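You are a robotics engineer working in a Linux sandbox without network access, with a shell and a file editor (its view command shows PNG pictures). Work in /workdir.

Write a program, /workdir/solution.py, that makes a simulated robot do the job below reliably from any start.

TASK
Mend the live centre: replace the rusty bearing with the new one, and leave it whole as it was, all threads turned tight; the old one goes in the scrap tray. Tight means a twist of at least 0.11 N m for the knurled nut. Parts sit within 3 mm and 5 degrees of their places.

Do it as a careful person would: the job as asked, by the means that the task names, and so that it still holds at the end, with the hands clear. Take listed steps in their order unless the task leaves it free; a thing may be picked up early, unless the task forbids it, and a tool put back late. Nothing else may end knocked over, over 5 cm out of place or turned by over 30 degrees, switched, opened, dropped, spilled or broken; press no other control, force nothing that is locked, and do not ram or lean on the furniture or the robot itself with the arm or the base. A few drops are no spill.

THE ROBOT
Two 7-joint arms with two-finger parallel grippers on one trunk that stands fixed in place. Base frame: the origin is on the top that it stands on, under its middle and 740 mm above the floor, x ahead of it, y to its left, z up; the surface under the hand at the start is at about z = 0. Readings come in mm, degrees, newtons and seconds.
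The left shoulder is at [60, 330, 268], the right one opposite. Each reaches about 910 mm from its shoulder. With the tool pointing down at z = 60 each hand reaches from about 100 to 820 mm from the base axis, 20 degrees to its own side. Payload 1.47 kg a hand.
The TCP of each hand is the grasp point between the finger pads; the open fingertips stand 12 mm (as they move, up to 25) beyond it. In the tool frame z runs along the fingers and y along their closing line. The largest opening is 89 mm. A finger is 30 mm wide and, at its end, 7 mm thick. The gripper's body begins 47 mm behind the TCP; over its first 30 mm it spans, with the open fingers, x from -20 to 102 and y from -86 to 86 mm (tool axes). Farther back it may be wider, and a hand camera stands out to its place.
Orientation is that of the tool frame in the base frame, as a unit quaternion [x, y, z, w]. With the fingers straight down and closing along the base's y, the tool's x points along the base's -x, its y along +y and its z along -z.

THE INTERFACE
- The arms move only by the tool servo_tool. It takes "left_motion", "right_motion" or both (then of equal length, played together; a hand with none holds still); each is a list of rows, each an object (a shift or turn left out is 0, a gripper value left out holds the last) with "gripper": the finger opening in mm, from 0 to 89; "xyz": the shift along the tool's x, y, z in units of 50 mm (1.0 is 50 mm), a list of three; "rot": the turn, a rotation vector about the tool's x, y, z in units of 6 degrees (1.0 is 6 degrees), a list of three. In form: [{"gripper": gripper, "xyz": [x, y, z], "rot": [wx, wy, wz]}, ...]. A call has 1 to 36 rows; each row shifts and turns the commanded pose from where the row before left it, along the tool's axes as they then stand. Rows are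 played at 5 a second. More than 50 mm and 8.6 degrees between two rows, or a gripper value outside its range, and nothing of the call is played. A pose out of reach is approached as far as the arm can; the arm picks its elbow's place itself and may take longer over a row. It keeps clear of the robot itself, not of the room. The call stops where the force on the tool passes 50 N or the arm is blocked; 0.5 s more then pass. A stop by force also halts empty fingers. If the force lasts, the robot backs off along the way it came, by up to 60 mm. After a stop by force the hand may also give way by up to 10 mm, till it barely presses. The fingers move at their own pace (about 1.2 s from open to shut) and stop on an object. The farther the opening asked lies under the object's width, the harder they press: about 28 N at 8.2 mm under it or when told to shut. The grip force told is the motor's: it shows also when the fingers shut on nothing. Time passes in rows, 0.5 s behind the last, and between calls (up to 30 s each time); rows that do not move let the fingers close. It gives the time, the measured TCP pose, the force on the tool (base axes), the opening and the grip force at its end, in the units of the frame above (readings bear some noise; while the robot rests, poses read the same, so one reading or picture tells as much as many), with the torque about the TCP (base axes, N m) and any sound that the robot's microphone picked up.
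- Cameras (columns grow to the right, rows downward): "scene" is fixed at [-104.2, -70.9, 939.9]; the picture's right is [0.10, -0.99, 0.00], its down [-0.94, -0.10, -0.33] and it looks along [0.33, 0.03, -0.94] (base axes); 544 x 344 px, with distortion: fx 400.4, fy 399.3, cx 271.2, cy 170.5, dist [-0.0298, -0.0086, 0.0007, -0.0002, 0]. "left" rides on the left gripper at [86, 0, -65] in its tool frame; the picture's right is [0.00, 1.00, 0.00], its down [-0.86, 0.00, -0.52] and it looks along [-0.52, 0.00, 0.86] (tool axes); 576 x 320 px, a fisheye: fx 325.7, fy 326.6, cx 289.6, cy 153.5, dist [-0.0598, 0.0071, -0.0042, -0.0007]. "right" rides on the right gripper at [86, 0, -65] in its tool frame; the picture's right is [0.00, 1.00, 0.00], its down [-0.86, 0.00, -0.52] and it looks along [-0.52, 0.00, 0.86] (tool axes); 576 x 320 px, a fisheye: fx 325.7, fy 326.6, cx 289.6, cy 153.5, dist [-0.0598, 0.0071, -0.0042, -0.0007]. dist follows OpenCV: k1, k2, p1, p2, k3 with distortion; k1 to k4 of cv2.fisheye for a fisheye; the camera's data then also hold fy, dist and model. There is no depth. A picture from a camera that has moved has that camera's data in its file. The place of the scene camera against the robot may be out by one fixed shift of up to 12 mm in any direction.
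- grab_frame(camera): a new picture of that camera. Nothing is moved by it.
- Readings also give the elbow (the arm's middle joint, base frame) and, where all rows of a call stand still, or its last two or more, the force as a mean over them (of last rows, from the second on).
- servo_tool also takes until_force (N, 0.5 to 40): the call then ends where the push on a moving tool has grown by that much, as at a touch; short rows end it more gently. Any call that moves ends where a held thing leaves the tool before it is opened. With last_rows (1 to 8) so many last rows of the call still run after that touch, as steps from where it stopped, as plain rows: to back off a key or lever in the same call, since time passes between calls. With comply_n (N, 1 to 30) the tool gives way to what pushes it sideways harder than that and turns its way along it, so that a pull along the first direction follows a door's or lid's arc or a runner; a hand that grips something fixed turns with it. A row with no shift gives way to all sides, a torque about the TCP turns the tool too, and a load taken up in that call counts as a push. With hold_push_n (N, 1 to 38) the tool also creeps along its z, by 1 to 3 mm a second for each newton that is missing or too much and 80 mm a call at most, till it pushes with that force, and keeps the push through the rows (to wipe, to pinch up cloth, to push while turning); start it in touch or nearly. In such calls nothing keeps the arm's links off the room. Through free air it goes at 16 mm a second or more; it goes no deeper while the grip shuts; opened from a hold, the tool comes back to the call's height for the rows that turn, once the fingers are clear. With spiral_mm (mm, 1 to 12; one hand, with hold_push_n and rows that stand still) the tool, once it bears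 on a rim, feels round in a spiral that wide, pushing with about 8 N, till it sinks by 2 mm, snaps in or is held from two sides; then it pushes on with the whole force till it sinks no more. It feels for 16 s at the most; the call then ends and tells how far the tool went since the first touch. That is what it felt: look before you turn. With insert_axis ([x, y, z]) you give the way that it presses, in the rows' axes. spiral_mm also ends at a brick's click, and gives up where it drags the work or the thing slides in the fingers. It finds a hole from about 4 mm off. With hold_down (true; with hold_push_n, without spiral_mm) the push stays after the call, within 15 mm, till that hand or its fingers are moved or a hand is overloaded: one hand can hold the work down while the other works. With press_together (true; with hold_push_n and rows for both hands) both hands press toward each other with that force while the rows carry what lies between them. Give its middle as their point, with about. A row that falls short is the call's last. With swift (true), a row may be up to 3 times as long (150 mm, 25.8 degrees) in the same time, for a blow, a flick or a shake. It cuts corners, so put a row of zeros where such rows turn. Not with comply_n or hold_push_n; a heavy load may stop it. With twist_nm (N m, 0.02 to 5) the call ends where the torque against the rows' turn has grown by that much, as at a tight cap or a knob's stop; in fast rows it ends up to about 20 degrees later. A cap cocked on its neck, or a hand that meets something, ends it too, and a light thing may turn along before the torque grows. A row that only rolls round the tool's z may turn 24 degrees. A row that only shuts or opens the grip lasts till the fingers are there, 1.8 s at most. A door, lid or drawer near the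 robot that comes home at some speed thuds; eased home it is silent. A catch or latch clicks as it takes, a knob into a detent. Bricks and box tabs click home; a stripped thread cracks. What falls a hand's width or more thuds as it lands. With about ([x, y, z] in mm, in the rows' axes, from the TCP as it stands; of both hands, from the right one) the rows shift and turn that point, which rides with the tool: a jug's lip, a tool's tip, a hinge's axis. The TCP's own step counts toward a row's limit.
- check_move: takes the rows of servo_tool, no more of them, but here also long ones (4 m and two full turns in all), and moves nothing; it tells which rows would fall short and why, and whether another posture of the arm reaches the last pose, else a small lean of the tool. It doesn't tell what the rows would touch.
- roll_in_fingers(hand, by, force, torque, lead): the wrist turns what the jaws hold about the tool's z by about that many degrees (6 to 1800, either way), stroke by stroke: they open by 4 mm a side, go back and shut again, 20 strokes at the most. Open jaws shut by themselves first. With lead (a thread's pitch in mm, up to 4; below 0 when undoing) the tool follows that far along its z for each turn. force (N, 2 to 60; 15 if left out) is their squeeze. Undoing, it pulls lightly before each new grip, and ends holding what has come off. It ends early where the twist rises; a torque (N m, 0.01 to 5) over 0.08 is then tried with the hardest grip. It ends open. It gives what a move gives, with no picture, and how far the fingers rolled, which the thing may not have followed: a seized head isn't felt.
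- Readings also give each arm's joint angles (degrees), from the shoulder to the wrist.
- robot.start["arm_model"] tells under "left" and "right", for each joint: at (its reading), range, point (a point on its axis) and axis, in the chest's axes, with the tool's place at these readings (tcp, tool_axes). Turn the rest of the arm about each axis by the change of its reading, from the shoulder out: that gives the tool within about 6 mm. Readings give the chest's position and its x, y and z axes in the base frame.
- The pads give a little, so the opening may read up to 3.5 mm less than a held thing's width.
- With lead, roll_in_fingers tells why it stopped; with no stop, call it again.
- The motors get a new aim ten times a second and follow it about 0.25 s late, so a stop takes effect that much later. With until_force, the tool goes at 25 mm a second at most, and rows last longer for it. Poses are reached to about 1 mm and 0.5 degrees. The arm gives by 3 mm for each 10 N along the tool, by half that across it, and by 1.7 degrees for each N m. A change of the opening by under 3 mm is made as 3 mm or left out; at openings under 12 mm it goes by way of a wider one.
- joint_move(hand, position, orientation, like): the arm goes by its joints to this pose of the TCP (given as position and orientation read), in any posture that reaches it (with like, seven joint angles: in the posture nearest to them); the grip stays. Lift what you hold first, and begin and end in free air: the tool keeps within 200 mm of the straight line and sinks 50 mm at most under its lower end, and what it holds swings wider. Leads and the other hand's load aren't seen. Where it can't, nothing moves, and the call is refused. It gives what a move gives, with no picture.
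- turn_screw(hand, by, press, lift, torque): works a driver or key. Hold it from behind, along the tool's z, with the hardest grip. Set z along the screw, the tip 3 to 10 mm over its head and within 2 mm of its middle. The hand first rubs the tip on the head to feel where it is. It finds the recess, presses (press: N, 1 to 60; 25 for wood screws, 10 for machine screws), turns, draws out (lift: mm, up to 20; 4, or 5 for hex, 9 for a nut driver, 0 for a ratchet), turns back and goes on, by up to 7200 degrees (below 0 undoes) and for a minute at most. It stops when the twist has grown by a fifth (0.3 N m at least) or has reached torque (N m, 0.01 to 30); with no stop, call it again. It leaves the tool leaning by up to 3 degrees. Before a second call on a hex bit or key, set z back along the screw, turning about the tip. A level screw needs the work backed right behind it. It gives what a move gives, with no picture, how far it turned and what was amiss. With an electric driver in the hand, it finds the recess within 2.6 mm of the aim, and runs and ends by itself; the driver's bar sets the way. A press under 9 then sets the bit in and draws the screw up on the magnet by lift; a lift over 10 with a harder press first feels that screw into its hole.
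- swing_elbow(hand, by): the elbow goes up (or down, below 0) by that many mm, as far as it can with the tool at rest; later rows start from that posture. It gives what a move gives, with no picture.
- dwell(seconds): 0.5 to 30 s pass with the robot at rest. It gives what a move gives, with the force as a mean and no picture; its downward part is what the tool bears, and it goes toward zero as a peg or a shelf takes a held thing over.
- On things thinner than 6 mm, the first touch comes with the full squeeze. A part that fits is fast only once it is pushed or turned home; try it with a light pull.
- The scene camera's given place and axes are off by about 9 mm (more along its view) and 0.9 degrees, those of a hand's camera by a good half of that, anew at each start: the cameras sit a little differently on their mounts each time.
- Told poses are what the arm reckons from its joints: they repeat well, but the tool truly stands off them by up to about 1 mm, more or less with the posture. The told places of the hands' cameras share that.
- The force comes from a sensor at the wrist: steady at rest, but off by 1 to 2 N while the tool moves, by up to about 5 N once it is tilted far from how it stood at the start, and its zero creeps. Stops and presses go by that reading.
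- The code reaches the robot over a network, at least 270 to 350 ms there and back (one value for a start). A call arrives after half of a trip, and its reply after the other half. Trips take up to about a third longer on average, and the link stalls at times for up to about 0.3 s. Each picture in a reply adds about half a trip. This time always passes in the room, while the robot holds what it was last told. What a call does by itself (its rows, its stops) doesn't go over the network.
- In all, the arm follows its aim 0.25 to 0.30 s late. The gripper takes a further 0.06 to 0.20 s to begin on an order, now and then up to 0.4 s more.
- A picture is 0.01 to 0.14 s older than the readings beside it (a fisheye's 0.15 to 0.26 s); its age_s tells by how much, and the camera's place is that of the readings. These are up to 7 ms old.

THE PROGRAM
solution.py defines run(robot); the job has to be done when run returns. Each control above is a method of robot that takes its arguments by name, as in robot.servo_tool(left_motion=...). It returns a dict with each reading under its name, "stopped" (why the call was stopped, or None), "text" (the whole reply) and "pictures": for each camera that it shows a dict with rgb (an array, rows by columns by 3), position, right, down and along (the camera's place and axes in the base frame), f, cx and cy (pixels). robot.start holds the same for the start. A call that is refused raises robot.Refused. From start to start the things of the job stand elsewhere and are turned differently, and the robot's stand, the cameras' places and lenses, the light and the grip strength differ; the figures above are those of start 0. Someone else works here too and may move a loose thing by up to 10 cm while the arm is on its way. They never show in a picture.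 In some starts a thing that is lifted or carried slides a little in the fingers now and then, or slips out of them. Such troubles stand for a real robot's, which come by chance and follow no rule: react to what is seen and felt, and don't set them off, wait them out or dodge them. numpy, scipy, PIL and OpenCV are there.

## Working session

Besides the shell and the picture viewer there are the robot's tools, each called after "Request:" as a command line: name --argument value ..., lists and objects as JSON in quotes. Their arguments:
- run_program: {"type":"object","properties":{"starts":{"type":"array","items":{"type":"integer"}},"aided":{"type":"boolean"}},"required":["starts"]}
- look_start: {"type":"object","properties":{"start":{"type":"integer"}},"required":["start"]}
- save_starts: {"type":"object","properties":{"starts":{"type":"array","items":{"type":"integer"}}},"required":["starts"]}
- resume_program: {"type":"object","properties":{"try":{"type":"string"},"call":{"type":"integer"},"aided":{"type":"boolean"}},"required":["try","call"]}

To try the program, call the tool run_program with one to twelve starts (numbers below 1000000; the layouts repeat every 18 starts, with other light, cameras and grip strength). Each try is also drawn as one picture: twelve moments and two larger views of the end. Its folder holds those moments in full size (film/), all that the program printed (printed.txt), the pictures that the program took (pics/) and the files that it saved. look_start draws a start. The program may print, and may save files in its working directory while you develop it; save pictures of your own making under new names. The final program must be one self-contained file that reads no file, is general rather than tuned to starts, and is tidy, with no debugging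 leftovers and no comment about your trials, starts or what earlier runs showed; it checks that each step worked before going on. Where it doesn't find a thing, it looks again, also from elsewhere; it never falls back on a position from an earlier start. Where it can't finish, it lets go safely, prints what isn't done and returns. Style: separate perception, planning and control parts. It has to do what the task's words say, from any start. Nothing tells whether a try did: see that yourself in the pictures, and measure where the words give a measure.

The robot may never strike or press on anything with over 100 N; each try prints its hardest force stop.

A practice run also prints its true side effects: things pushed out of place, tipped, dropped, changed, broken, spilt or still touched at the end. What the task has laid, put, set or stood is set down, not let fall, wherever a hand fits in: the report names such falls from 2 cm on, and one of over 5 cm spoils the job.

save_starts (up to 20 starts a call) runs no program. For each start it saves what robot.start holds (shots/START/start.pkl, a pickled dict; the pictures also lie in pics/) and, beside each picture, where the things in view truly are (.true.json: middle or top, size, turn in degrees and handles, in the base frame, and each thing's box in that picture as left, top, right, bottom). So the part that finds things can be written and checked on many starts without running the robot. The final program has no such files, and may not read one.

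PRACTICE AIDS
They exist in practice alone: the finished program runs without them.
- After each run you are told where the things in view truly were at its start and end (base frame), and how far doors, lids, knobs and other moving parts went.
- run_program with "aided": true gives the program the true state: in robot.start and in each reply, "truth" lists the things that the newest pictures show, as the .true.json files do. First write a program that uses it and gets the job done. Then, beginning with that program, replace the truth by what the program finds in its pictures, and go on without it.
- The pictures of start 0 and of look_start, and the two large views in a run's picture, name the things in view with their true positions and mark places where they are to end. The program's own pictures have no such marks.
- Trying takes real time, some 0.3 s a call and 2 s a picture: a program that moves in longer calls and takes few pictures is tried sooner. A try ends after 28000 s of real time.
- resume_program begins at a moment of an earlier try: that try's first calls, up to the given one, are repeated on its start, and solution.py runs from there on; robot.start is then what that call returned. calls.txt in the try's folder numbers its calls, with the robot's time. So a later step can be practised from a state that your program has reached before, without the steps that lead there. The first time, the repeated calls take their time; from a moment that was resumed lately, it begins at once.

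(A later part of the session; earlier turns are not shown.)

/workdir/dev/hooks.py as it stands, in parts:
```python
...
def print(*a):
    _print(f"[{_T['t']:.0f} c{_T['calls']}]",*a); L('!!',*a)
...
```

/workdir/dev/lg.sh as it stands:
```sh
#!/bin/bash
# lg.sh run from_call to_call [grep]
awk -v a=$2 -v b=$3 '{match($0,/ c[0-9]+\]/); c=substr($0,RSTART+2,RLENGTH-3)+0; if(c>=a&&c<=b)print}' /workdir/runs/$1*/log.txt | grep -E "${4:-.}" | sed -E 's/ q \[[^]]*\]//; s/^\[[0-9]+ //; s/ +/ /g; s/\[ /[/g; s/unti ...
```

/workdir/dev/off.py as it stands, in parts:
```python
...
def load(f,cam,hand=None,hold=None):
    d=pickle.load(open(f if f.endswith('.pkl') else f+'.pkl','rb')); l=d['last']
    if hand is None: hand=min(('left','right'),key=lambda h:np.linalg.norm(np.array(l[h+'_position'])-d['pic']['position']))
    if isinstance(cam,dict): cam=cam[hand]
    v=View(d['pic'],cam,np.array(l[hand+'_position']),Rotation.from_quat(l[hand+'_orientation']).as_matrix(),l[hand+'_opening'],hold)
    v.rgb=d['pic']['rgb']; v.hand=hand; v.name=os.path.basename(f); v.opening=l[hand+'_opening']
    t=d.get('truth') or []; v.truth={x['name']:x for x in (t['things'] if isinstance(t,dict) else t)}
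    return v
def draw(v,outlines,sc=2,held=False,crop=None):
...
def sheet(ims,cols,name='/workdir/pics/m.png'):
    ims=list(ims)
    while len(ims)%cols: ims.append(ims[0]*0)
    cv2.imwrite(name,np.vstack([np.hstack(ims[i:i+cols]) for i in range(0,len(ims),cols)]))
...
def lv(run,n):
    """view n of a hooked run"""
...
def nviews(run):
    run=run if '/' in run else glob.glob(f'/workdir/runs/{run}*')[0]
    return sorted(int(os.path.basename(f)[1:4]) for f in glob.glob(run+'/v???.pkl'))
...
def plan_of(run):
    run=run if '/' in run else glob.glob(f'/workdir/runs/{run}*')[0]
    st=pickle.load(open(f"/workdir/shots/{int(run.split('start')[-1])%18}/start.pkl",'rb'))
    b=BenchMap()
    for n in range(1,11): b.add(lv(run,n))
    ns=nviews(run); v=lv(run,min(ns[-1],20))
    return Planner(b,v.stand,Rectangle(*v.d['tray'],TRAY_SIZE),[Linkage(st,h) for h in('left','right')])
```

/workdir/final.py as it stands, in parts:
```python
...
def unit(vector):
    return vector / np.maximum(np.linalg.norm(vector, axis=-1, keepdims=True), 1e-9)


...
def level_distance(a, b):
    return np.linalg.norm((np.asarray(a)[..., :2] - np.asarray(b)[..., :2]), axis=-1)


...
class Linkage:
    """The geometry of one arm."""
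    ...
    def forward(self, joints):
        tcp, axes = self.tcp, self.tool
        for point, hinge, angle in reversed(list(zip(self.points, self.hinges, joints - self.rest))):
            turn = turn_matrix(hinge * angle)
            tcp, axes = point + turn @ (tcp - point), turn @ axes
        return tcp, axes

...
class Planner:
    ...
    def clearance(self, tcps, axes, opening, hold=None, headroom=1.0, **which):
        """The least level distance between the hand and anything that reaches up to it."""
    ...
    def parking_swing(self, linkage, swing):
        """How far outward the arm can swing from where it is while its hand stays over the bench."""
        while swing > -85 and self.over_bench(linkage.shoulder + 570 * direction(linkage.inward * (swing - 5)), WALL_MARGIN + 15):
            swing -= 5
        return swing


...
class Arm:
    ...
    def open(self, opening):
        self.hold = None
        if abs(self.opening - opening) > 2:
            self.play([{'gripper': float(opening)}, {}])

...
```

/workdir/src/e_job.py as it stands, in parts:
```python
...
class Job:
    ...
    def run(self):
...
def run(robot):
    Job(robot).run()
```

View /workdir/pics/m.png

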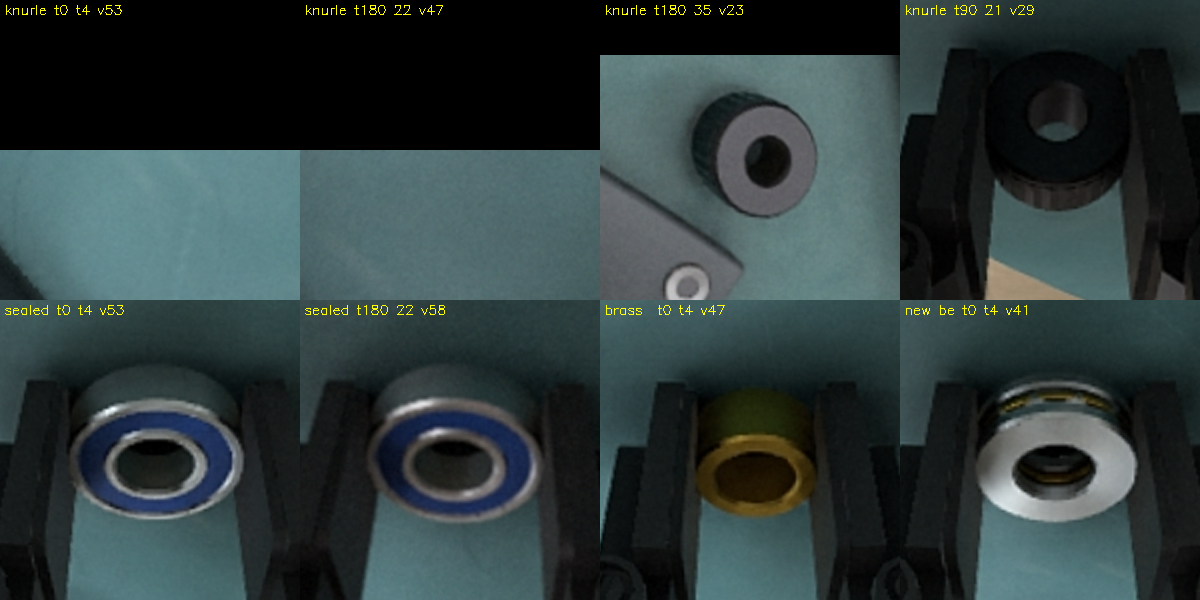

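```bash
cd /workdir && cat > /tmp/c.py <<'EOF'
exec(open('/workdir/dev/off.py').read())
ims=[]
def close(run,name,k,lo,hi=999):
    b=[]
    for n in nviews(run)[lo:hi]:
        d=pickle.load(open(glob.glob(f'/workdir/runs/{run}*')[0]+f'/v{n:03d}.pkl','rb')); t=d['truth']; t={x['name']:x for x in (t['things'] if isinstance(t,dict) else t)}.get(name)
        if t:
            r=np.array(t['centre'])-d['pic']['position']
            if unit(r)@np.array(d['pic']['along'])>.85: b.append((round(np.linalg.norm(r)/8),n,t['centre'],t['tilt']))
    b=sorted({x[0]:x for x in b}.values())[:k]
    for _,n,c,tl in b:
        v=lv(run,n); v.name=f'{run[-2:]} v{n} t{tl}'; v.rgb=(255*(v.rgb/255)**.7).astype(np.uint8); ims.append(draw(v,[],sc=3,crop=(c,125)))
close('022_start14','knurled nut',4,20,60); close('022_start25','sealed bearing',2,40,70); close('022_start22','knurled nut',1,70,76); close('021_start4','knurled nut',1,50,62)
sheet(ims,4)
EOF
python3 /tmp/c.py; dev/lg.sh 022_start14 111 208 '= ' | cut -c1-110 | awk '/\[4[5-9][0-9]/' | head -14; grep "force on\|stops so far" runs/022_start25/log.txt | grep -v until_force | grep -v twist_nm | cut -c1-330 | head -3
```

```text
c116] = find_lying v20 knurled nut -> (P[469. 125.1 8.1]t0@-165 0.23) TRUE[468.0, 125.0, 13.0]t27
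c116] = find_lying v20 knurled nut -> (P[185.5 135.1 12.8]t84@0 0.37) TRUE[468.0, 125.0, 13.0]t27
c119] = find_lying v21 knurled nut -> (P[193.2 141.6 18. ]t0@-173 0.24) TRUE[468.0, 125.0, 13.0]t27
c119] = find_lying v21 knurled nut -> (P[260.4 144.5 13. ]t99@90 0.47) TRUE[468.0, 125.0, 13.0]t27
c122] = find_lying v22 knurled nut -> (P[196.4 38.8 18. ]t0@168 0.21) TRUE[468.0, 125.0, 13.0]t27
c122] = find_lying v22 knurled nut -> (P[111.6 154.7 15.9]t62@-55 0.44) TRUE[468.0, 125.0, 13.0]t27
c125] = find_lying v23 knurled nut -> (P[263.7 134.4 18. ]t0@128 0.38) TRUE[468.0, 125.0, 13.0]t27
c125] = find_lying v23 knurled nut -> (P[107. 157.7 13.4]t89@157 0.38) TRUE[468.0, 125.0, 13.0]t27
c128] = find_lying v24 knurled nut -> (P[192.7 141.8 18. ]t0@-171 0.33) TRUE[468.0, 125.0, 13.0]t27
c128] = find_lying v24 knurled nut -> (P[194.7 144.9 12.9]t99@90 0.51) TRUE[468.0, 125.0, 13.0]t27
c131] = find_lying v25 knurled nut -> (P[185.1 137. 18. ]t0@110 0.31) TRUE[468.0, 125.0, 13.0]t27
c131] = find_lying v25 knurled nut -> (P[183.5 134.9 13.2]t86@1 0.53) TRUE[468.0, 125.0, 13.0]t27
c144] = find_lying v26 knurled nut -> (P[465.5 125.9 8. ]t0@-124 0.37) TRUE[468.0, 125.0, 13.0]t27
c144] = find_lying v26 knurled nut -> (P[466.4 124.4 12.7]t25@-173 0.41) TRUE[468.0, 125.0, 13.0]t27
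[587 c256]      servo r 36  [404.9  62.  417.7] h41 l1.5 F [ 0.  -0.5  1.1] Tz 0.01 op 88.9 q [23 12 28 73  0 94  9] stopped in row 19 (right hand): the force on the t ['stops so far: 1, the hardest at 52 N']
[590 c257]      joint r 0  [490.9 -74.  436.1] h24 l3.9 F [0.1 0.6 0.2] Tz 0.01 op 88.9 q [ 48   6 -18  77   0  94   6]  ['stops so far: 1, the hardest at 52 N']
[592 c258]      joint r 0  [ 532.6 -253.1  456.7] h7 l5.9 F [0.3 0.6 0. ] Tz 0.0 op 88.9 q [ 36   0 -26  80   0  94   3]  ['stops so far: 1, the hardest at 52 N']
```

View /workdir/pics/m.png

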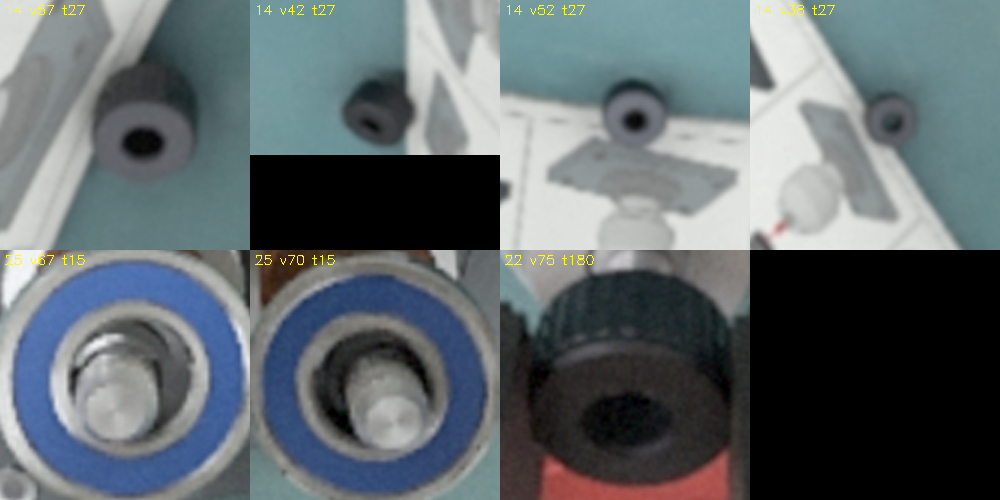

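```bash
cd /workdir && awk '{match($0,/ c[0-9]+\]/); c=substr($0,RSTART+2,RLENGTH-3)+0; if(c>=236&&c<=262)print}' runs/022_start25/log.txt | grep -v " = " | sed -E 's/ +/ /g; s/F \[[^]]*\] Tz [-0-9.]+//' | cut -c1-150; grep -n "joint " runs/022_start25/log.txt | head -4 | sed -E 's/ +/ /g; s/F \[[^]]*\] Tz [-0-9.]+//' | cut -c1-150
```

```text
[551 c237] servo l 27 [313. 76. 399.7] h-45 l0.1  op 88.9 q [ 4 -26 30 110 13 93 -13] 
[553 c238] servo l 3 [314.1 75.7 399.8] h-45 l0.1  op 88.9 q [ 4 -26 30 109 12 93 -13] 
[557 c239] servo l 17 [313.6 75.5 399.9] h-165 l0.1  op 88.9 q [ 27 -22 14 110 5 92 -125] 
[560 c241] servo l 10 [313.8 75.5 400.1] h-105 l0.1  op 88.9 q [ 15 -23 22 109 9 92 -69] 
[564 c243] servo l 10 [314.1 75.9 399.9] h-45 l-0.1  op 88.9 q [ 4 -26 30 109 12 93 -13] 
[567 c245] servo l 10 [313.9 75.6 399.7] h15 l0.1  op 88.9 q [-11 -30 39 109 18 95 41] 
[570 c247] servo l 10 [314.1 76. 399.6] h75 l0.2  op 88.9 q [-26 -38 46 108 26 100 92] 
[573 c249] joint l 0 [339.5 145.3 505.8] h37 l-9.5  op 88.9 q [ 16 -27 3 100 18 99 61] 
[575 c250] joint l 0 [431.2 186.4 469.1] h8 l-7.0  op 88.9 q [ 58 -16 -39 92 10 98 30] 
[577 c251] joint l 0 [495.3 190.1 429.6] h-20 l0.1  op 88.9 q [103 -4 -85 84 2 97 -2] 
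[579 c252] joint r 0 [ 509.4 -428.6 424.9] h-11 l1.6  op 88.9 q [ 60 -6 -71 87 1 94 0] 
[581 c253] joint r 0 [ 494.4 -424.3 428.9] h-11 l2.2  op 88.9 q [ 27 -7 -37 90 -1 93 1] 
[582 c254] joint r 0 [ 486.5 -418.4 412.8] h-12 l-0.1  op 88.9 q [-10 -6 -1 93 0 93 0] 
[587 c256] servo r 36 [404.9 62. 417.7] h41 l1.5  op 88.9 q [23 12 28 73 0 94 9] stopped in row 19 (right hand): the force on the t ['stops so far: 1,
[590 c257] joint r 0 [490.9 -74. 436.1] h24 l3.9  op 88.9 q [ 48 6 -18 77 0 94 6] ['stops so far: 1, the hardest at 52 N']
[592 c258] joint r 0 [ 532.6 -253.1 456.7] h7 l5.9  op 88.9 q [ 36 0 -26 80 0 94 3] ['stops so far: 1, the hardest at 52 N']
[595 c259] joint r 0 [ 527.4 -438.7 407.9] h-11 l-0.1  op 88.9 q [ 100 -8 -110 84 -2 94 1] ['stops so far: 1, the hardest at 52 N']
[596 c260] joint l 0 [484.7 196.6 425.5] h-19 l0.7  op 88.9 q [ 58 -5 -40 89 1 94 -1] ['stops so far: 1, the hardest at 52 N']
[598 c261] joint l 0 [475.1 197.1 413.1] h-18 l-0.1  op 88.9 q [18 -6 0 93 0 93 0] ['stops so far: 1, the hardest at 52 N']
27:[40 c23] joint l 0 [410.1 571.7 399.9] h-48 l8.5  op 88.9 q [ 12 -12 -45 98 0 91 -80] 
28:[42 c24] joint l 0 [440.7 594.8 380.5] h-7 l4.1  op 88.9 q [ 58 -11 -90 91 -2 91 -39] 
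29:[44 c25] joint l 0 [468.6 603.3 395.9] h33 l-0.1  op 88.9 q [ 99 -7 -131 84 -1 92 1] 
256:[537 c231] joint r 0 [ 479.9 -417.9 376.6] h50 l5.4  op 88.9 q [ 63 -15 -68 97 -5 93 -55] 
```

```bash
cd /workdir && cat > /tmp/c.py <<'EOF'
exec(open('/workdir/dev/off.py').read())
runs=sorted(glob.glob('/workdir/runs/02[01]_*')+['/workdir/runs/018_start0','/workdir/runs/018_start11','/workdir/runs/018_start6','/workdir/runs/022_start14','/workdir/runs/022_start25'],key=lambda r:int(r.split('start')[-1]))
runs.remove('/workdir/runs/021_start14')
P={}
for r in runs: P[int(r.split('start')[-1])]=plan_of(r)
st=pickle.load(open('/workdir/shots/0/start.pkl','rb')); Ls=[Linkage(st,h) for h in('left','right')]
def post(swing,q4):
    first=min(swing+160,105); return np.array([first,-6,swing-first,q4,0,q4+6+6*math.cos(math.radians(swing-first)),0])
for q4 in (84,65,50,40):
    print(q4,[(round(level_distance(t,Ls[0].shoulder)),round(t[2]),round(math.degrees(math.acos(-a[2,2])))) for t,a in (Ls[0].forward(post(s,q4)) for s in (60,0,-85))])
for k,p in P.items():
    out=[]
    for q4 in (84,50):
        for L in Ls:
            s=60
            while s>-85 and p.clearance(*L.forward(post(s-5,q4)),89)>0: s-=5
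            out.append(s)
    print(k,out,'old',[p.parking_swing(L,60) for L in Ls],p.stand.middle.round())
EOF
python3 /tmp/c.py
```

```text
84 [(455, 463, 7), (497, 425, 8), (524, 396, 6)]
65 [(519, 673, 44), (571, 640, 44), (605, 616, 44)]
50 [(482, 862, 74), (542, 835, 74), (579, 816, 74)]
40 [(412, 978, 94), (476, 957, 94), (513, 942, 94)]
0 [-5, -20, -5, -15] old [-10, -25] [225.  40.   0.]
1 [25, -40, 30, -40] old [20, -45] [ 174. -110.    0.]
2 [-40, 30, -40, 35] old [-45, 25] [329. 293.   0.]
3 [-20, -5, -40, 0] old [-50, -15] [225. 140.   0.]
4 [-45, -5, -45, 0] old [-50, -15] [225. 140.   0.]
6 [15, -50, 15, -45] old [10, -55] [ 226. -160.    0.]
7 [20, -5, 20, 0] old [20, -10] [175. 190.   0.]
8 [5, -25, 10, -20] old [0, -30] [175. -10.   0.]
9 [20, -20, 20, -15] old [15, -25] [225.  40.   0.]
10 [20, -65, 25, -70] old [15, -85] [ 224. -260.    0.]
11 [-85, 10, -85, 15] old [-85, 0] [174. 291.   0.]
12 [0, -20, -5, -15] old [-10, -25] [225.  40.   0.]
13 [-10, 5, -85, 10] old [-85, 0] [175. 291.   0.]
14 [-5, -15, -10, -10] old [-15, -20] [225.  90.   0.]
15 [15, -50, 15, -45] old [10, -55] [ 226. -160.    0.]
16 [-25, -5, -40, 0] old [-50, -15] [225. 140.   0.]
17 [5, -25, 10, -20] old [0, -30] [175. -10.   0.]
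25 [25, 0, 25, 5] old [20, -10] [174. 190.   0.]
```

```bash
cd /workdir && ls && wc -l src/*.py && cat build.sh && cat src/a_model.py
```

```text
build.sh
dev
final.py
pics
runs
shots
solution.py
src
start0
  219 src/a_model.py
  452 src/b_perception.py
  325 src/c_planning.py
  174 src/d_control.py
  686 src/e_job.py
 1856 total
#!/bin/bash
cd /workdir; cat src/a_model.py src/b_perception.py src/c_planning.py src/d_control.py src/e_job.py > final.py
if [ "$1" = final ]; then cp final.py solution.py; else cat final.py dev/hooks.py $1 > solution.py; fi
python3 -c "import solution" && rm -f log.txt; wc -l final.py
"""Mend the live centre: strip it, scrap the rusty bearing, rebuild it with the new one.

The file has five parts: the model of the things, perception, planning, control and the job.
Lengths are in mm, angles in degrees, forces in N and torques in N m.
"""
import math
from contextlib import suppress
from dataclasses import dataclass, replace

import cv2
import numpy as np
from scipy.optimize import least_squares
from scipy.spatial.transform import Rotation

# ======================================================================================
# Model: the things of the job and the hand
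# ======================================================================================

UP = np.array([0.0, 0.0, 1.0])


def unit(vector):
    return vector / np.maximum(np.linalg.norm(vector, axis=-1, keepdims=True), 1e-9)


def wrap(angle):
    return (angle + 180) % 360 - 180


def direction(angle):
    """Level unit vector(s) at the given compass angle(s)."""
    angle = np.radians(angle)
    return np.stack([np.cos(angle), np.sin(angle), np.zeros_like(angle)], -1)


def bearing_of(vector):
    """Compass angle(s) of the given vector(s)."""
    return np.degrees(np.arctan2(vector[..., 1], vector[..., 0]))


def at_height(point, height):
    return np.array([point[0], point[1], height], float)


def level_distance(a, b):
    return np.linalg.norm((np.asarray(a)[..., :2] - np.asarray(b)[..., :2]), axis=-1)


def turn_matrix(rotation_vector):
    return cv2.Rodrigues(np.radians(np.asarray(rotation_vector, float)))[0]


def axes_along(axis):
    """The shortest turn that takes the vertical to the given axis."""
    hinge = np.cross(UP, axis)
    hinge = unit(hinge) if np.linalg.norm(hinge) > 1e-6 else np.array([1.0, 0.0, 0.0])
    return turn_matrix(hinge * math.degrees(math.acos(np.clip(axis[2], -1, 1))))


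@dataclass(frozen=True)
class Place:
    """Where a round part is: its middle and the direction of its axis."""
    middle: np.ndarray
    axis: np.ndarray

    @property
    def tilt(self):
        return math.degrees(math.acos(np.clip(self.axis[2], -1, 1)))


@dataclass(frozen=True)
class Outline:
    """Points on the sharp rims of a body, each with its tangent and the normals of the two faces
    that meet there. A point is 'sure' to show while a face with a telling colour is in view."""
    points: np.ndarray
    tangents: np.ndarray
    normals: np.ndarray
    sure: np.ndarray

    @staticmethod
    def of_profile(profile, count=24):
        """From the corners (radius, height, colour of the next face) of a turned body, top first."""
        radial = direction(np.arange(count) * 360 / count)
        faces = [(unit((a[1] - b[1]) * radial + (b[0] - a[0]) * UP), a[2] is not None)
                 for a, b in zip(profile, profile[1:])]
        rims = []
        for index, (radius, height, _) in enumerate(profile):
            meeting = faces[max(index - 1, 0)], faces[min(index, len(faces) - 1)]
            rims.append(Outline(radius * radial + height * UP, np.cross(UP, radial),
                                np.stack([face[0] for face in meeting], 1),
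                                np.tile([face[1] for face in meeting], (count, 1))))
        return Outline.join([rim for rim, corner in zip(rims, profile) if corner[0] > 0])

    @staticmethod
    def join(outlines):
        return Outline(*(np.concatenate(arrays) for arrays in
                         zip(*((o.points, o.tangents, o.normals, o.sure) for o in outlines))))

    def moved(self, shift, axes=np.eye(3)):
        return Outline(self.points @ axes.T + shift, self.tangents @ axes.T, self.normals @ axes.T, self.sure)

    def only(self, keep):
        return Outline(self.points[keep], self.tangents[keep], self.normals[keep], self.sure[keep])


class Part:
    """A round part of the live centre. Its own frame lies in its middle, z along its axis."""

    def __init__(self, name, width, seat, colour, profile, tips=2.0, reversible=True):
        self.name, self.width, self.seat, self.colour = name, width, seat, colour
        self.tips = tips  # how far above its underside the fingertips end
        self.reversible = reversible
        self.radius = width / 2
        self.height = profile[0][1]
        self.profile = [(radius, height - self.height / 2, face) for radius, height, face in profile]
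        self.outline = Outline.of_profile(self.profile)
        radial, share = direction(np.arange(18) * 20.0), np.tile([[0.25], [0.5], [0.75]], (6, 1))
        faces = [(a, b) for a, b in zip(self.profile, self.profile[1:]) if a[2]]
        self.skin = np.concatenate([(a[0] + share * (b[0] - a[0])) * radial + (a[1] + share * (b[1] - a[1])) * UP for a, b in faces])
        self.skin_normals = np.concatenate([unit((a[1] - b[1]) * radial + (b[0] - a[0]) * UP) for a, b in faces])

    def depth(self, axis):
        """How far its lowest point lies under its middle when its axis points this way."""
        side = math.sqrt(max(0.0, 1 - axis[2] ** 2))
        return max(radius * side - height * axis[2] for radius, height, _ in self.profile)

    def seated(self, spindle):
        return Place(at_height(spindle, self.seat + self.height / 2), UP)


def ring_profile(bore, radius, height, face, wall):
    return [(bore, height, face), (radius, height, wall), (radius, 0, face), (bore, 0, None)]


NEW = Part('new bearing', 32, 50, 'steel', ring_profile(7.8, 15.8, 12, 'steel', None))
RUSTY = Part('rusty bearing', 32, 50, 'rust', ring_profile(7.8, 15.7, 12, 'rust', 'rust'))
SLEEVE = Part('brass sleeve', 24, 62, 'brass', ring_profile(7.8, 11.9, 14, 'brass', 'brass'))
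SEALED = Part('sealed bearing', 35, 76, 'blue',
              [(7.5, 11, None), (10.2, 11, 'blue'), (15, 11, None), (17.5, 11, None),
               (17.5, 0, None), (15, 0, 'blue'), (10.2, 0, None), (7.5, 0, None)])
CONE = Part('steel cone', 57, 51, 'steel',
            [(7.8, 47, 'steel'), (17.6, 47, None), (28.5, 27.7, None), (28.5, 0, 'steel'), (18, 0, None)],
            tips=4.0, reversible=False)
NUT = Part('knurled nut', 27, 99, 'black', ring_profile(5.8, 13.1, 16, 'black', 'black'), tips=2.5)

# The fixed stand: plate, bolts, flange, collar and shaft. Solids are (radius, bottom, top).
PLATE_SIZE, PLATE_TOP = (124, 96), 10
BOLTS, BOLT_RADIUS, BOLT_TOP = (50, 36), 5.5, 14
STAND_SOLIDS = [(32, 10, 14), (22, 14, 50), (7.5, 50, 98), (5, 98, 111.5)]
SHOULDER_TOP, TIP_TOP = 98, 111.5
THREAD_PITCH, THREAD_LENGTH = 1.5, 10
TRAY_SIZE, TRAY_FLOOR, TRAY_TOP = (140, 100), 4, 28

FULL_OPENING = 89
FINGER_HALF_WIDTH = 15
CAMERA_OFFSET = 86


def finger_reach(opening):
    """How far the fingertips stand beyond the TCP: the fingers ride on swinging links."""
    return math.sqrt(55 ** 2 - (35.465 - (FULL_OPENING - opening) / 2) ** 2) - 30.04


def tool_axes(heading, lean=0.0):
    """Axes of a hand that points down with its camera toward `heading`. It leans about its closing
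    line, the camera's side rising for a lean above zero."""
    level = direction(np.asarray(heading, float))
    cos, sin = (f(np.radians(lean))[..., None] for f in (np.cos, np.sin))
    x, z = cos * level + sin * UP, sin * level - cos * UP
    return np.stack([x, np.cross(z, x), z], -1)


@dataclass(frozen=True)
class Pose:
    """A pose of the hand with its closing line level."""
    tcp: np.ndarray
    heading: float
    lean: float = 0.0

    @property
    def axes(self):
        return tool_axes(self.heading, self.lean)

    def shifted(self, shift):
        return replace(self, tcp=self.tcp + shift)

    def at_height(self, height):
        return replace(self, tcp=at_height(self.tcp, height))


@dataclass(frozen=True)
class Hold:
    """A part in the fingers. `place` is where it is in the tool frame, `sight` where the camera sees it."""
    part: Part
    place: Place
    sight: Place = None

    @property
    def upright_lean(self):
        """The lean of the hand at which the part stands upright."""
        return math.degrees(math.atan2(self.place.axis[0], -self.place.axis[2]))

    def pose_for(self, middle, heading, lean):
        """The pose of the hand that puts the middle of the part at the given point."""
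        return Pose(middle - tool_axes(heading, lean) @ self.place.middle, heading, lean)


@dataclass(frozen=True)
class Rectangle:
    middle: np.ndarray
    angle: float
    size: tuple

    def distance(self, points):
        """Level distance from its border, below zero inside."""
        offset = np.asarray(points)[..., :2] - self.middle[:2]
        sides = direction(np.array([self.angle, self.angle + 90.0]))[:, :2]
        excess = np.abs(offset @ sides.T) - np.array(self.size) / 2
        return np.linalg.norm(np.maximum(excess, 0), axis=-1) + np.minimum(excess.max(-1), 0)
```

```bash
cd /workdir && cat src/c_planning.py
```

```text
# ======================================================================================
# Planning: where the hands can go, and by which way
# ======================================================================================

HEADINGS = np.arange(0.0, 360, 10)
MAX_TWIST = 135         # of the hand against its arm; the last joint ends not far beyond
LEAN_RANGE = (-20, 60)  # beyond it the camera or the wrist comes down on the bench
CLUTTER_TOP = 275       # the things on the bench are lower than this
WALL_MARGIN = 45        # a wall may stand this far inside the rim of the mat as it is seen
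COLUMN_RADIUS = 68      # the robot keeps this far from the axis of its columns


class Linkage:
    """The geometry of one arm."""
    FLANGE, WRIST_OFFSET, WRIST_RANGE = 247, 76, (135, 632)

    def __init__(self, start, name):
        model = start['arm_model'][name]
        chest, axes = np.array(start['chest position']), np.array(start['chest axes'])
        self.rest = np.array(model['at'])
        self.points, self.hinges = np.array(model['point']) @ axes + chest, unit(np.array(model['axis']) @ axes)
        self.tcp = np.array(model['tcp']) @ axes + chest
        self.tool = Rotation.from_matrix((np.array(model['tool_axes']) @ axes).T).as_matrix()
        self.shoulder = self.points[1]
        self.inward = self.hinges[0][2]  # the compass sense in which the first joint counts

    def forward(self, joints):
        tcp, axes = self.tcp, self.tool
        for point, hinge, angle in reversed(list(zip(self.points, self.hinges, joints - self.rest))):
            turn = turn_matrix(hinge * angle)
            tcp, axes = point + turn @ (tcp - point), turn @ axes
        return tcp, axes

    def twist(self, tcp, heading):
        return wrap(heading - bearing_of(tcp - self.shoulder))

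    def slack(self, tcps, axes):
        """How far the wrist is from the ends of its reach; below zero out of reach."""
        along = axes[..., 2]
        flange = tcps - self.FLANGE * along - self.shoulder
        wrist = flange - self.WRIST_OFFSET * unit(flange - along * (flange * along).sum(-1, keepdims=True))
        distance = np.linalg.norm(wrist, axis=-1)
        return np.minimum(distance - self.WRIST_RANGE[0], self.WRIST_RANGE[1] - distance)

    def slack_above(self, point, height):
        return self.slack(np.asarray(point) * (1, 1, 0) + height * UP, tool_axes(0.0))

    def sweep(self, start, goal, count=12):
        """Poses from start to goal that go round the arm's own column and keep its twist in range."""
        def polar(pose):
            offset = pose.tcp - self.shoulder
            return np.array([np.hypot(*offset[:2]), bearing_of(offset), offset[2], self.twist(pose.tcp, pose.heading), pose.lean])

        return [Pose(self.shoulder + radius * direction(angle) + height * UP, angle + twist, lean)
                for radius, angle, height, twist, lean in np.linspace(polar(start), polar(goal), count + 1)[1:]]

    def working_posture(self, swing):
        """Joint angles with the hand high and pointing down, the arm swung inward by this much."""
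        return np.array([swing, -6, 0, 93, 0, 93, 0.0])

    def parked_posture(self, swing):
        """The same, but with the bulge of the shoulder turned away from the bench."""
        first = min(swing + 160, 105)
        return np.array([first, -6, swing - first, 84, 0, 96 + 6 * math.cos(math.radians(swing - first)), 0])


def hand_discs(opening):
    """Discs (x, y, z, radius in the tool frame) that cover fingers, body, wrist and camera."""
    tip, half = finger_reach(opening), opening / 2
    finger = [(-10, 4, tip, 5), (0, 4, tip, 5), (10, 4, tip, 5), (-7, 8, tip - 18, 9), (7, 8, tip - 18, 9),
              (0, 14, tip - 40, 18), (0, 22, -40, 22)]
    return np.array([(x, side * (half + y), z, radius) for side in (-1, 1) for x, y, z, radius in finger] +
                    [(0, 0, -47, 22), (0, 0, -80, 45), (0, 0, -100, 58), (0, 0, -200, 60),
                     (CAMERA_OFFSET, 0, -47, 26), (65, 0, -90, 30)])


def approach_opening(part):
    return part.width + 16


def grasp_hold(part, upright_lean):
    """How a part is to sit in the fingers, with the fingertips short of its underside."""
    up = tool_axes(0.0, upright_lean).T @ UP
    tip = np.array([0, 0, finger_reach(part.width)])
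    if abs(upright_lean) > 30:
        return Hold(part, Place(tip - (0, 0, 0.6 * part.radius), up))
    corner = tip - np.sign(up[0]) * np.array([FINGER_HALF_WIDTH, 0, 0])
    contact = tip + (corner - tip) * min(0.35, abs(upright_lean) / 30)
    return Hold(part, Place(contact + up * (part.height / 2 - part.tips - (contact - corner) @ up), up))


class Planner:
    """Knows what stands where, and picks poses, places and routes that keep clear of it."""

    def __init__(self, bench, stand, tray, linkages):
        self.bench, self.stand, self.tray = bench, stand, tray
        self.columns = [linkage.shoulder for linkage in linkages] + [np.zeros(3)]
        self.stack = [RUSTY, SLEEVE, SEALED, CONE, NUT]
        self.loose = {}    # part -> its place on the bench
        self.blocked = []  # points where something unseen was felt
        known = (stand.plate.distance(bench.cells) < 25) | (tray.distance(bench.cells) < 25)
        for linkage in linkages:
            known |= level_distance(bench.cells, linkage.shoulder) < COLUMN_RADIUS + 25
        _, labels, stats, _ = cv2.connectedComponentsWithStats((bench.mat | known).astype(np.uint8))
        free = labels == 1 + np.argmax(stats[1:, cv2.CC_STAT_AREA])
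        _, labels, stats, _ = cv2.connectedComponentsWithStats((~free).astype(np.uint8))
        free |= (stats[:, cv2.CC_STAT_AREA] * bench.CELL ** 2 < 1500)[labels]
        self.clutter = cv2.distanceTransform(free.astype(np.uint8), cv2.DIST_L2, 5) * bench.CELL - bench.CELL
        self.rim = cv2.convexHull(bench.cells[free].astype(np.float32))
        airy = free | np.any([level_distance(bench.cells, column) < 200 for column in self.columns], 0)
        airy = cv2.fillConvexPoly(np.zeros(bench.SHAPE, np.uint8), cv2.convexHull(cv2.findNonZero(airy.astype(np.uint8))), 1)
        self.wall = cv2.distanceTransform(airy, cv2.DIST_L2, 5) * bench.CELL - WALL_MARGIN

    # ---- free room

    def obstacles(self, without=(), stand=True):
        """(distance function, top) for everything that is in the way."""
        def cylinder(middle, radius):
            return lambda points: level_distance(points, middle) - radius

        found = [(lambda points: self.bench.lookup(self.clutter, points), CLUTTER_TOP),
                 (lambda points: self.bench.lookup(self.wall, points), math.inf),
                 (lambda points: np.abs(self.tray.distance(points) + 1.5) - 1.5, TRAY_TOP)]
        found += [(cylinder(column, COLUMN_RADIUS), math.inf) for column in self.columns]
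        found += [(cylinder(place.middle, part.radius + 3 * (place.tilt > 10)), place.middle[2] + part.depth(-place.axis))
                  for part, place in self.loose.items() if part not in without]
        found += [(cylinder(point, 15), 15) for point in self.blocked]
        if stand:
            found += [(self.stand.plate.distance, PLATE_TOP)]
            found += [(cylinder(self.stand.middle, radius), top) for radius, _, top in STAND_SOLIDS]
            found += [(cylinder(self.stand.middle, part.radius), part.seat + part.height) for part in self.stack]
        return found

    def clearance(self, tcps, axes, opening, hold=None, headroom=1.0, **which):
        """The least level distance between the hand and anything that reaches up to it."""
        discs = hand_discs(opening)
        centres = tcps[..., None, :] + np.einsum('...ij,dj->...di', axes, discs[:, :3])
        radii = discs[:, 3]
        bottoms = centres[..., 2] - radii * np.abs(axes[..., 2, 0])[..., None]
        if hold:
            middle = (tcps + axes @ hold.place.middle)[..., None, :]
            centres, radii = np.concatenate([centres, middle], -2), np.append(radii, hold.part.radius)
            bottoms = np.concatenate([bottoms, middle[..., 2] - hold.part.depth(unit(hold.place.axis * (1, 1, -1)))], -1)
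        return np.min([np.where(bottoms < top + headroom, distance(centres) - radii, 500).min(-1)
                       for distance, top in self.obstacles(**which)], 0)

    def floors(self, near=np.zeros(2), within=math.inf):
        """The levels that a loose part may lie on, each with a test for the points that belong to it."""
        def on_mat(points):
            return ((self.bench.lookup(self.clutter, points) > 0) & (self.stand.plate.distance(points) > -8)
                    & np.all([level_distance(points, column) > 60 for column in self.columns[:2]], 0))

        def on_plate(points):
            return (self.stand.plate.distance(points) < 4) & (level_distance(points, self.stand.middle) > 25)

        levels = (0, on_mat), (TRAY_FLOOR, lambda points: self.tray.distance(points) < 0), (PLATE_TOP, on_plate)
        return [(height, lambda points, test=test: test(points) & (level_distance(points, near) < within)) for height, test in levels]

    def over_bench(self, point, margin):
        return cv2.pointPolygonTest(self.rim, (float(point[0]), float(point[1])), True) > margin

    # ---- poses

    def costs(self, linkage, now, tcps, headings, leans, opening, **which):
        """What each pose costs: tight room and a twisted or stretched arm weigh most. Out of reach is infinite."""
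        axes = tool_axes(headings, np.broadcast_to(leans, np.shape(headings)))
        room, slack = self.clearance(tcps, axes, opening, **which), linkage.slack(tcps, axes)
        twist = linkage.twist(tcps, headings)
        cost = (2 * np.maximum(16 - room, 0) + 20 * np.maximum(2 - room, 0) + 0.5 * np.maximum(25 - slack, 0)
                + 0.3 * np.maximum(np.abs(twist) - 95, 0) + 0.05 * np.abs(twist - linkage.twist(now.tcp, now.heading)))
        return np.where((slack > 0) & (np.abs(twist) <= MAX_TWIST) & (room > -25), cost, math.inf)

    @staticmethod
    def ranked(poses, costs, count=5):
        """The cheapest poses that differ from each other."""
        chosen = []
        for index in np.argsort(costs)[:min(600, np.isfinite(costs).sum())]:
            pose = poses(index)
            if all(abs(wrap(pose.heading - other.heading)) > 15 or abs(pose.lean - other.lean) > 8
                   or level_distance(pose.tcp, other.tcp) > 45 for other in chosen):
                chosen.append(pose)
                if len(chosen) == count:
                    break
        return chosen

    def viewpoints(self, linkage, now, target, height, heading=None, opening=FULL_OPENING):
        """Poses from which the camera has the target well in view, best first."""
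        options = grid(around(200, 25), around(200, 25), HEADINGS[::2])
        offsets, headings = options * (1, 1, 0), options[:, 2]
        tcps = at_height(target, height) + offsets
        ahead = ((offsets * direction(headings)).sum(-1) + CAMERA_OFFSET) / (height + 65)
        aside = np.abs((offsets * direction(headings + 90)).sum(-1)) / (height + 65)
        cost = self.costs(linkage, now, tcps, headings, 0.0, opening) + 20 * aside + 25 * np.abs(ahead - 0.42)
        if heading is not None:
            cost += 0.4 * np.abs(wrap(headings - heading))
        cost[(ahead < 0.18) | (ahead > 0.9) | (aside > 0.6)] = math.inf
        return self.ranked(lambda i: Pose(tcps[i], headings[i]), cost)

    def grasps(self, linkage, now, part, place, lean):
        """Poses that take a loose part across its width, best first. An upright part is taken at the given
        lean if there is room, any other so that leaning the hand brings it as near upright as it goes."""
        leans = np.arange(LEAN_RANGE[0], 41.0, 10)
        headings = HEADINGS if place.tilt < 8 or place.tilt > 165 else bearing_of(place.axis) + np.array([0, 180.0])
        poses, extra = [], []
        for heading, own in grid(headings, np.union1d(leans, [lean])):
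            pose = self.grasp_pose(part, place, heading, own)
            upright = self.hold_from(part, place, pose).upright_lean
            left_over = abs(wrap(upright - np.clip(upright, *LEAN_RANGE)))
            poses.append(pose)
            extra.append(1.5 * min(abs(upright - lean), 25) + left_over + 0.5 * abs(own - lean) * (place.tilt < 8))
        tcps, headings, leans = (np.array([getattr(pose, key) for pose in poses]) for key in ('tcp', 'heading', 'lean'))
        cost = self.costs(linkage, now, tcps, headings, leans, approach_opening(part), without=[part]) + extra
        return self.ranked(poses.__getitem__, cost)

    @staticmethod
    def grasp_pose(part, place, heading, lean):
        if place.tilt < 8:
            return grasp_hold(part, lean).pose_for(place.middle, heading, lean)
        pose = grasp_hold(part, 90).pose_for(place.middle, heading, lean)
        lowest = (pose.tcp + pose.axes @ (0, 0, finger_reach(part.width)))[2] - FINGER_HALF_WIDTH * abs(pose.axes[2, 0])
        return pose.shifted(UP * max(0.0, place.middle[2] - part.depth(place.axis) + 2 - lowest))

    @staticmethod
    def hold_from(part, place, pose):
        """How the part will sit in the fingers when they shut on it at this pose."""
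        axis = unit(place.axis @ pose.axes * (1, 0, 1))
        if part.reversible and not -65 < math.degrees(math.atan2(axis[0], -axis[2])) <= 115:
            axis = -axis
        return Hold(part, Place((place.middle - pose.tcp) @ pose.axes * (1, 0, 1), axis))

    def layings(self, linkage, now, hold, spots, spot_costs):
        """Poses that set the held part down on one of the spots (points on a floor), best first."""
        lean = float(np.clip(hold.upright_lean, *LEAN_RANGE))
        best = np.argsort(spot_costs)[:min(250, np.isfinite(spot_costs).sum())]
        index, headings = grid(best, HEADINGS).T
        index = index.astype(int)
        axes = tool_axes(headings, np.full_like(headings, lean))
        tcps = spots[index] + hold.part.depth(tool_axes(0.0, lean) @ hold.place.axis) * UP - axes @ hold.place.middle
        cost = self.costs(linkage, now, tcps, headings, lean, approach_opening(hold.part), without=[hold.part]) + spot_costs[index]
        cost += 0.01 * abs(lean) * np.abs(linkage.twist(tcps, headings)) * (abs(lean) > 25)
        return self.ranked(lambda i: Pose(tcps[i], headings[i], lean), cost)

    def free_layings(self, linkage, now, hold, takers, near):
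        """The same for roomy spots on the mat, near a point and well in reach of all the takers."""
        spots = at_height(near, 0) + grid(around(480, 12), around(480, 12), [0])
        room = np.min([distance(spots) for distance, _ in self.obstacles(without=[hold.part])], 0) - hold.part.radius
        slack = np.min([taker.slack_above(spots, height) for taker in [linkage, *takers] for height in (25, 110)], 0)
        cost = 0.12 * level_distance(spots, near) + 0.8 * np.maximum(55 - room, 0) + 0.4 * np.maximum(50 - slack, 0)
        cost += 0.2 * np.maximum(130 - self.bench.lookup(self.clutter, spots), 0)
        cost += 0.2 * np.maximum(210 - np.min([level_distance(spots, column) for column in self.columns], 0), 0)
        if abs(hold.upright_lean) > 25:
            cost += 0.3 * np.maximum(430 - level_distance(spots, linkage.shoulder), 0) + 0.3 * np.maximum(120 - room, 0)
        cost[(room < 22) | (slack < 8) | (self.tray.distance(spots) < 0)] = math.inf
        return self.layings(linkage, now, hold, spots, cost)

    def tray_layings(self, linkage, now, hold):
        spots = at_height(self.tray.middle, TRAY_FLOOR) + grid(around(60, 6), around(60, 6), [0])
        room = -self.tray.distance(spots) - hold.part.radius
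        return self.layings(linkage, now, hold, spots, np.where(room > 14, 0.3 * level_distance(spots, self.tray.middle), math.inf))

    def spindle_window(self, linkage, part, lean, margin=3):
        """The widest run of headings at which the hand can work on this part of the stack."""
        headings = bearing_of(self.stand.middle - linkage.shoulder) + np.arange(-110.0, 111, 5)
        axes = tool_axes(headings, np.full_like(headings, lean))
        low = part.seated(self.stand.middle).middle - axes @ grasp_hold(part, lean).place.middle
        high = low + (TIP_TOP + 12 - part.seat) * UP
        good = np.all([(self.clearance(tcps, axes, part.width + 10, stand=False) > margin) & (linkage.slack(tcps, axes) > 0)
                       for tcps in (low, high)], 0)
        runs = [run for run in np.split(np.arange(len(good)), np.nonzero(np.diff(good))[0] + 1) if good[run[0]]]
        return headings[max(runs, key=len, default=[])]

    def working_lean(self, linkage):
        """The least lean at which the hand has room at the spindle; None if it has none."""
        for lean in (0.0, -10.0, -15.0, -20.0, 10.0):
            if len(self.spindle_window(linkage, NUT, lean)) >= 13 and len(self.spindle_window(linkage, CONE, lean)) >= 3:
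                return lean
        return None

    def spindle_poses(self, linkage, now, hold, bottom):
        """Poses that hold the part upright on the spindle's axis with its underside at this height."""
        window = self.spindle_window(linkage, hold.part, hold.upright_lean, margin=0)
        middle = at_height(self.stand.middle, bottom + hold.part.height / 2)
        poses = [hold.pose_for(middle, heading, hold.upright_lean) for heading in window]
        if not poses:
            return []
        cost = self.costs(linkage, now, np.array([pose.tcp for pose in poses]), window, hold.upright_lean,
                          approach_opening(hold.part), stand=False)
        return self.ranked(poses.__getitem__, cost + 0.06 * np.abs(window - window.mean()))

    # ---- routes

    def routes(self, linkage, start, goal, opening, hold=None):
        """Ways from one pose to another, clear and low ones first: up, round by a via point, and down."""
        def room_along(poses):
            tcps, axes = np.array([pose.tcp for pose in poses]), np.array([pose.axes for pose in poses])
            return self.clearance(tcps, axes, opening, hold, headroom=6), linkage.slack(tcps, axes)

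        needed = min(10.0, room_along([start, goal])[0].min() - 1)
        lowest = min(start.tcp[2], goal.tcp[2])
        heights = {max(start.tcp[2], goal.tcp[2])} | {h for h in (110, 160, 220, 310) if h > lowest}
        middle = linkage.sweep(start, goal, 2)[0]
        turns = [linkage.twist(pose.tcp, pose.heading) for pose in (start, goal)]
        detours = [np.zeros(3)] + [size * direction(angle) for size in (70, 150) for angle in np.arange(0.0, 360, 45)]
        options = sorted(((height, detour, share) for height in heights for detour in detours for share in (0.5, 0, 1)),
                         key=lambda option: abs(option[0] - max(start.tcp[2], goal.tcp[2])) + np.linalg.norm(option[1]) + 40 * (option[2] != 0.5))
        tight = []
        for height, detour, share in options:
            tcp = at_height(middle.tcp + detour, height)
            via = Pose(tcp, bearing_of(tcp - linkage.shoulder) + np.interp(share, (0, 1), turns), np.interp(share, (0, 1), (start.lean, goal.lean)))
            first, last = (pose.at_height(max(height, pose.tcp[2])) for pose in (start, goal))
            legs = [[first], linkage.sweep(first, via, 6) + linkage.sweep(via, last, 6), [goal]]
            room, slack = room_along(linkage.sweep(start, first, 3) + legs[1] + linkage.sweep(last, goal, 3))
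            if slack.min() > -8 and room.min() >= needed:
                yield legs
            elif slack.min() > -8 and room.min() > min(needed, 0.0) - 4:
                tight.append((room.min(), legs))
        yield from (legs for _, legs in sorted(tight, key=lambda entry: -entry[0]))

    def parking_swing(self, linkage, swing):
        """How far outward the arm can swing from where it is while its hand stays over the bench."""
        while swing > -85 and self.over_bench(linkage.shoulder + 570 * direction(linkage.inward * (swing - 5)), WALL_MARGIN + 15):
            swing -= 5
        return swing
```

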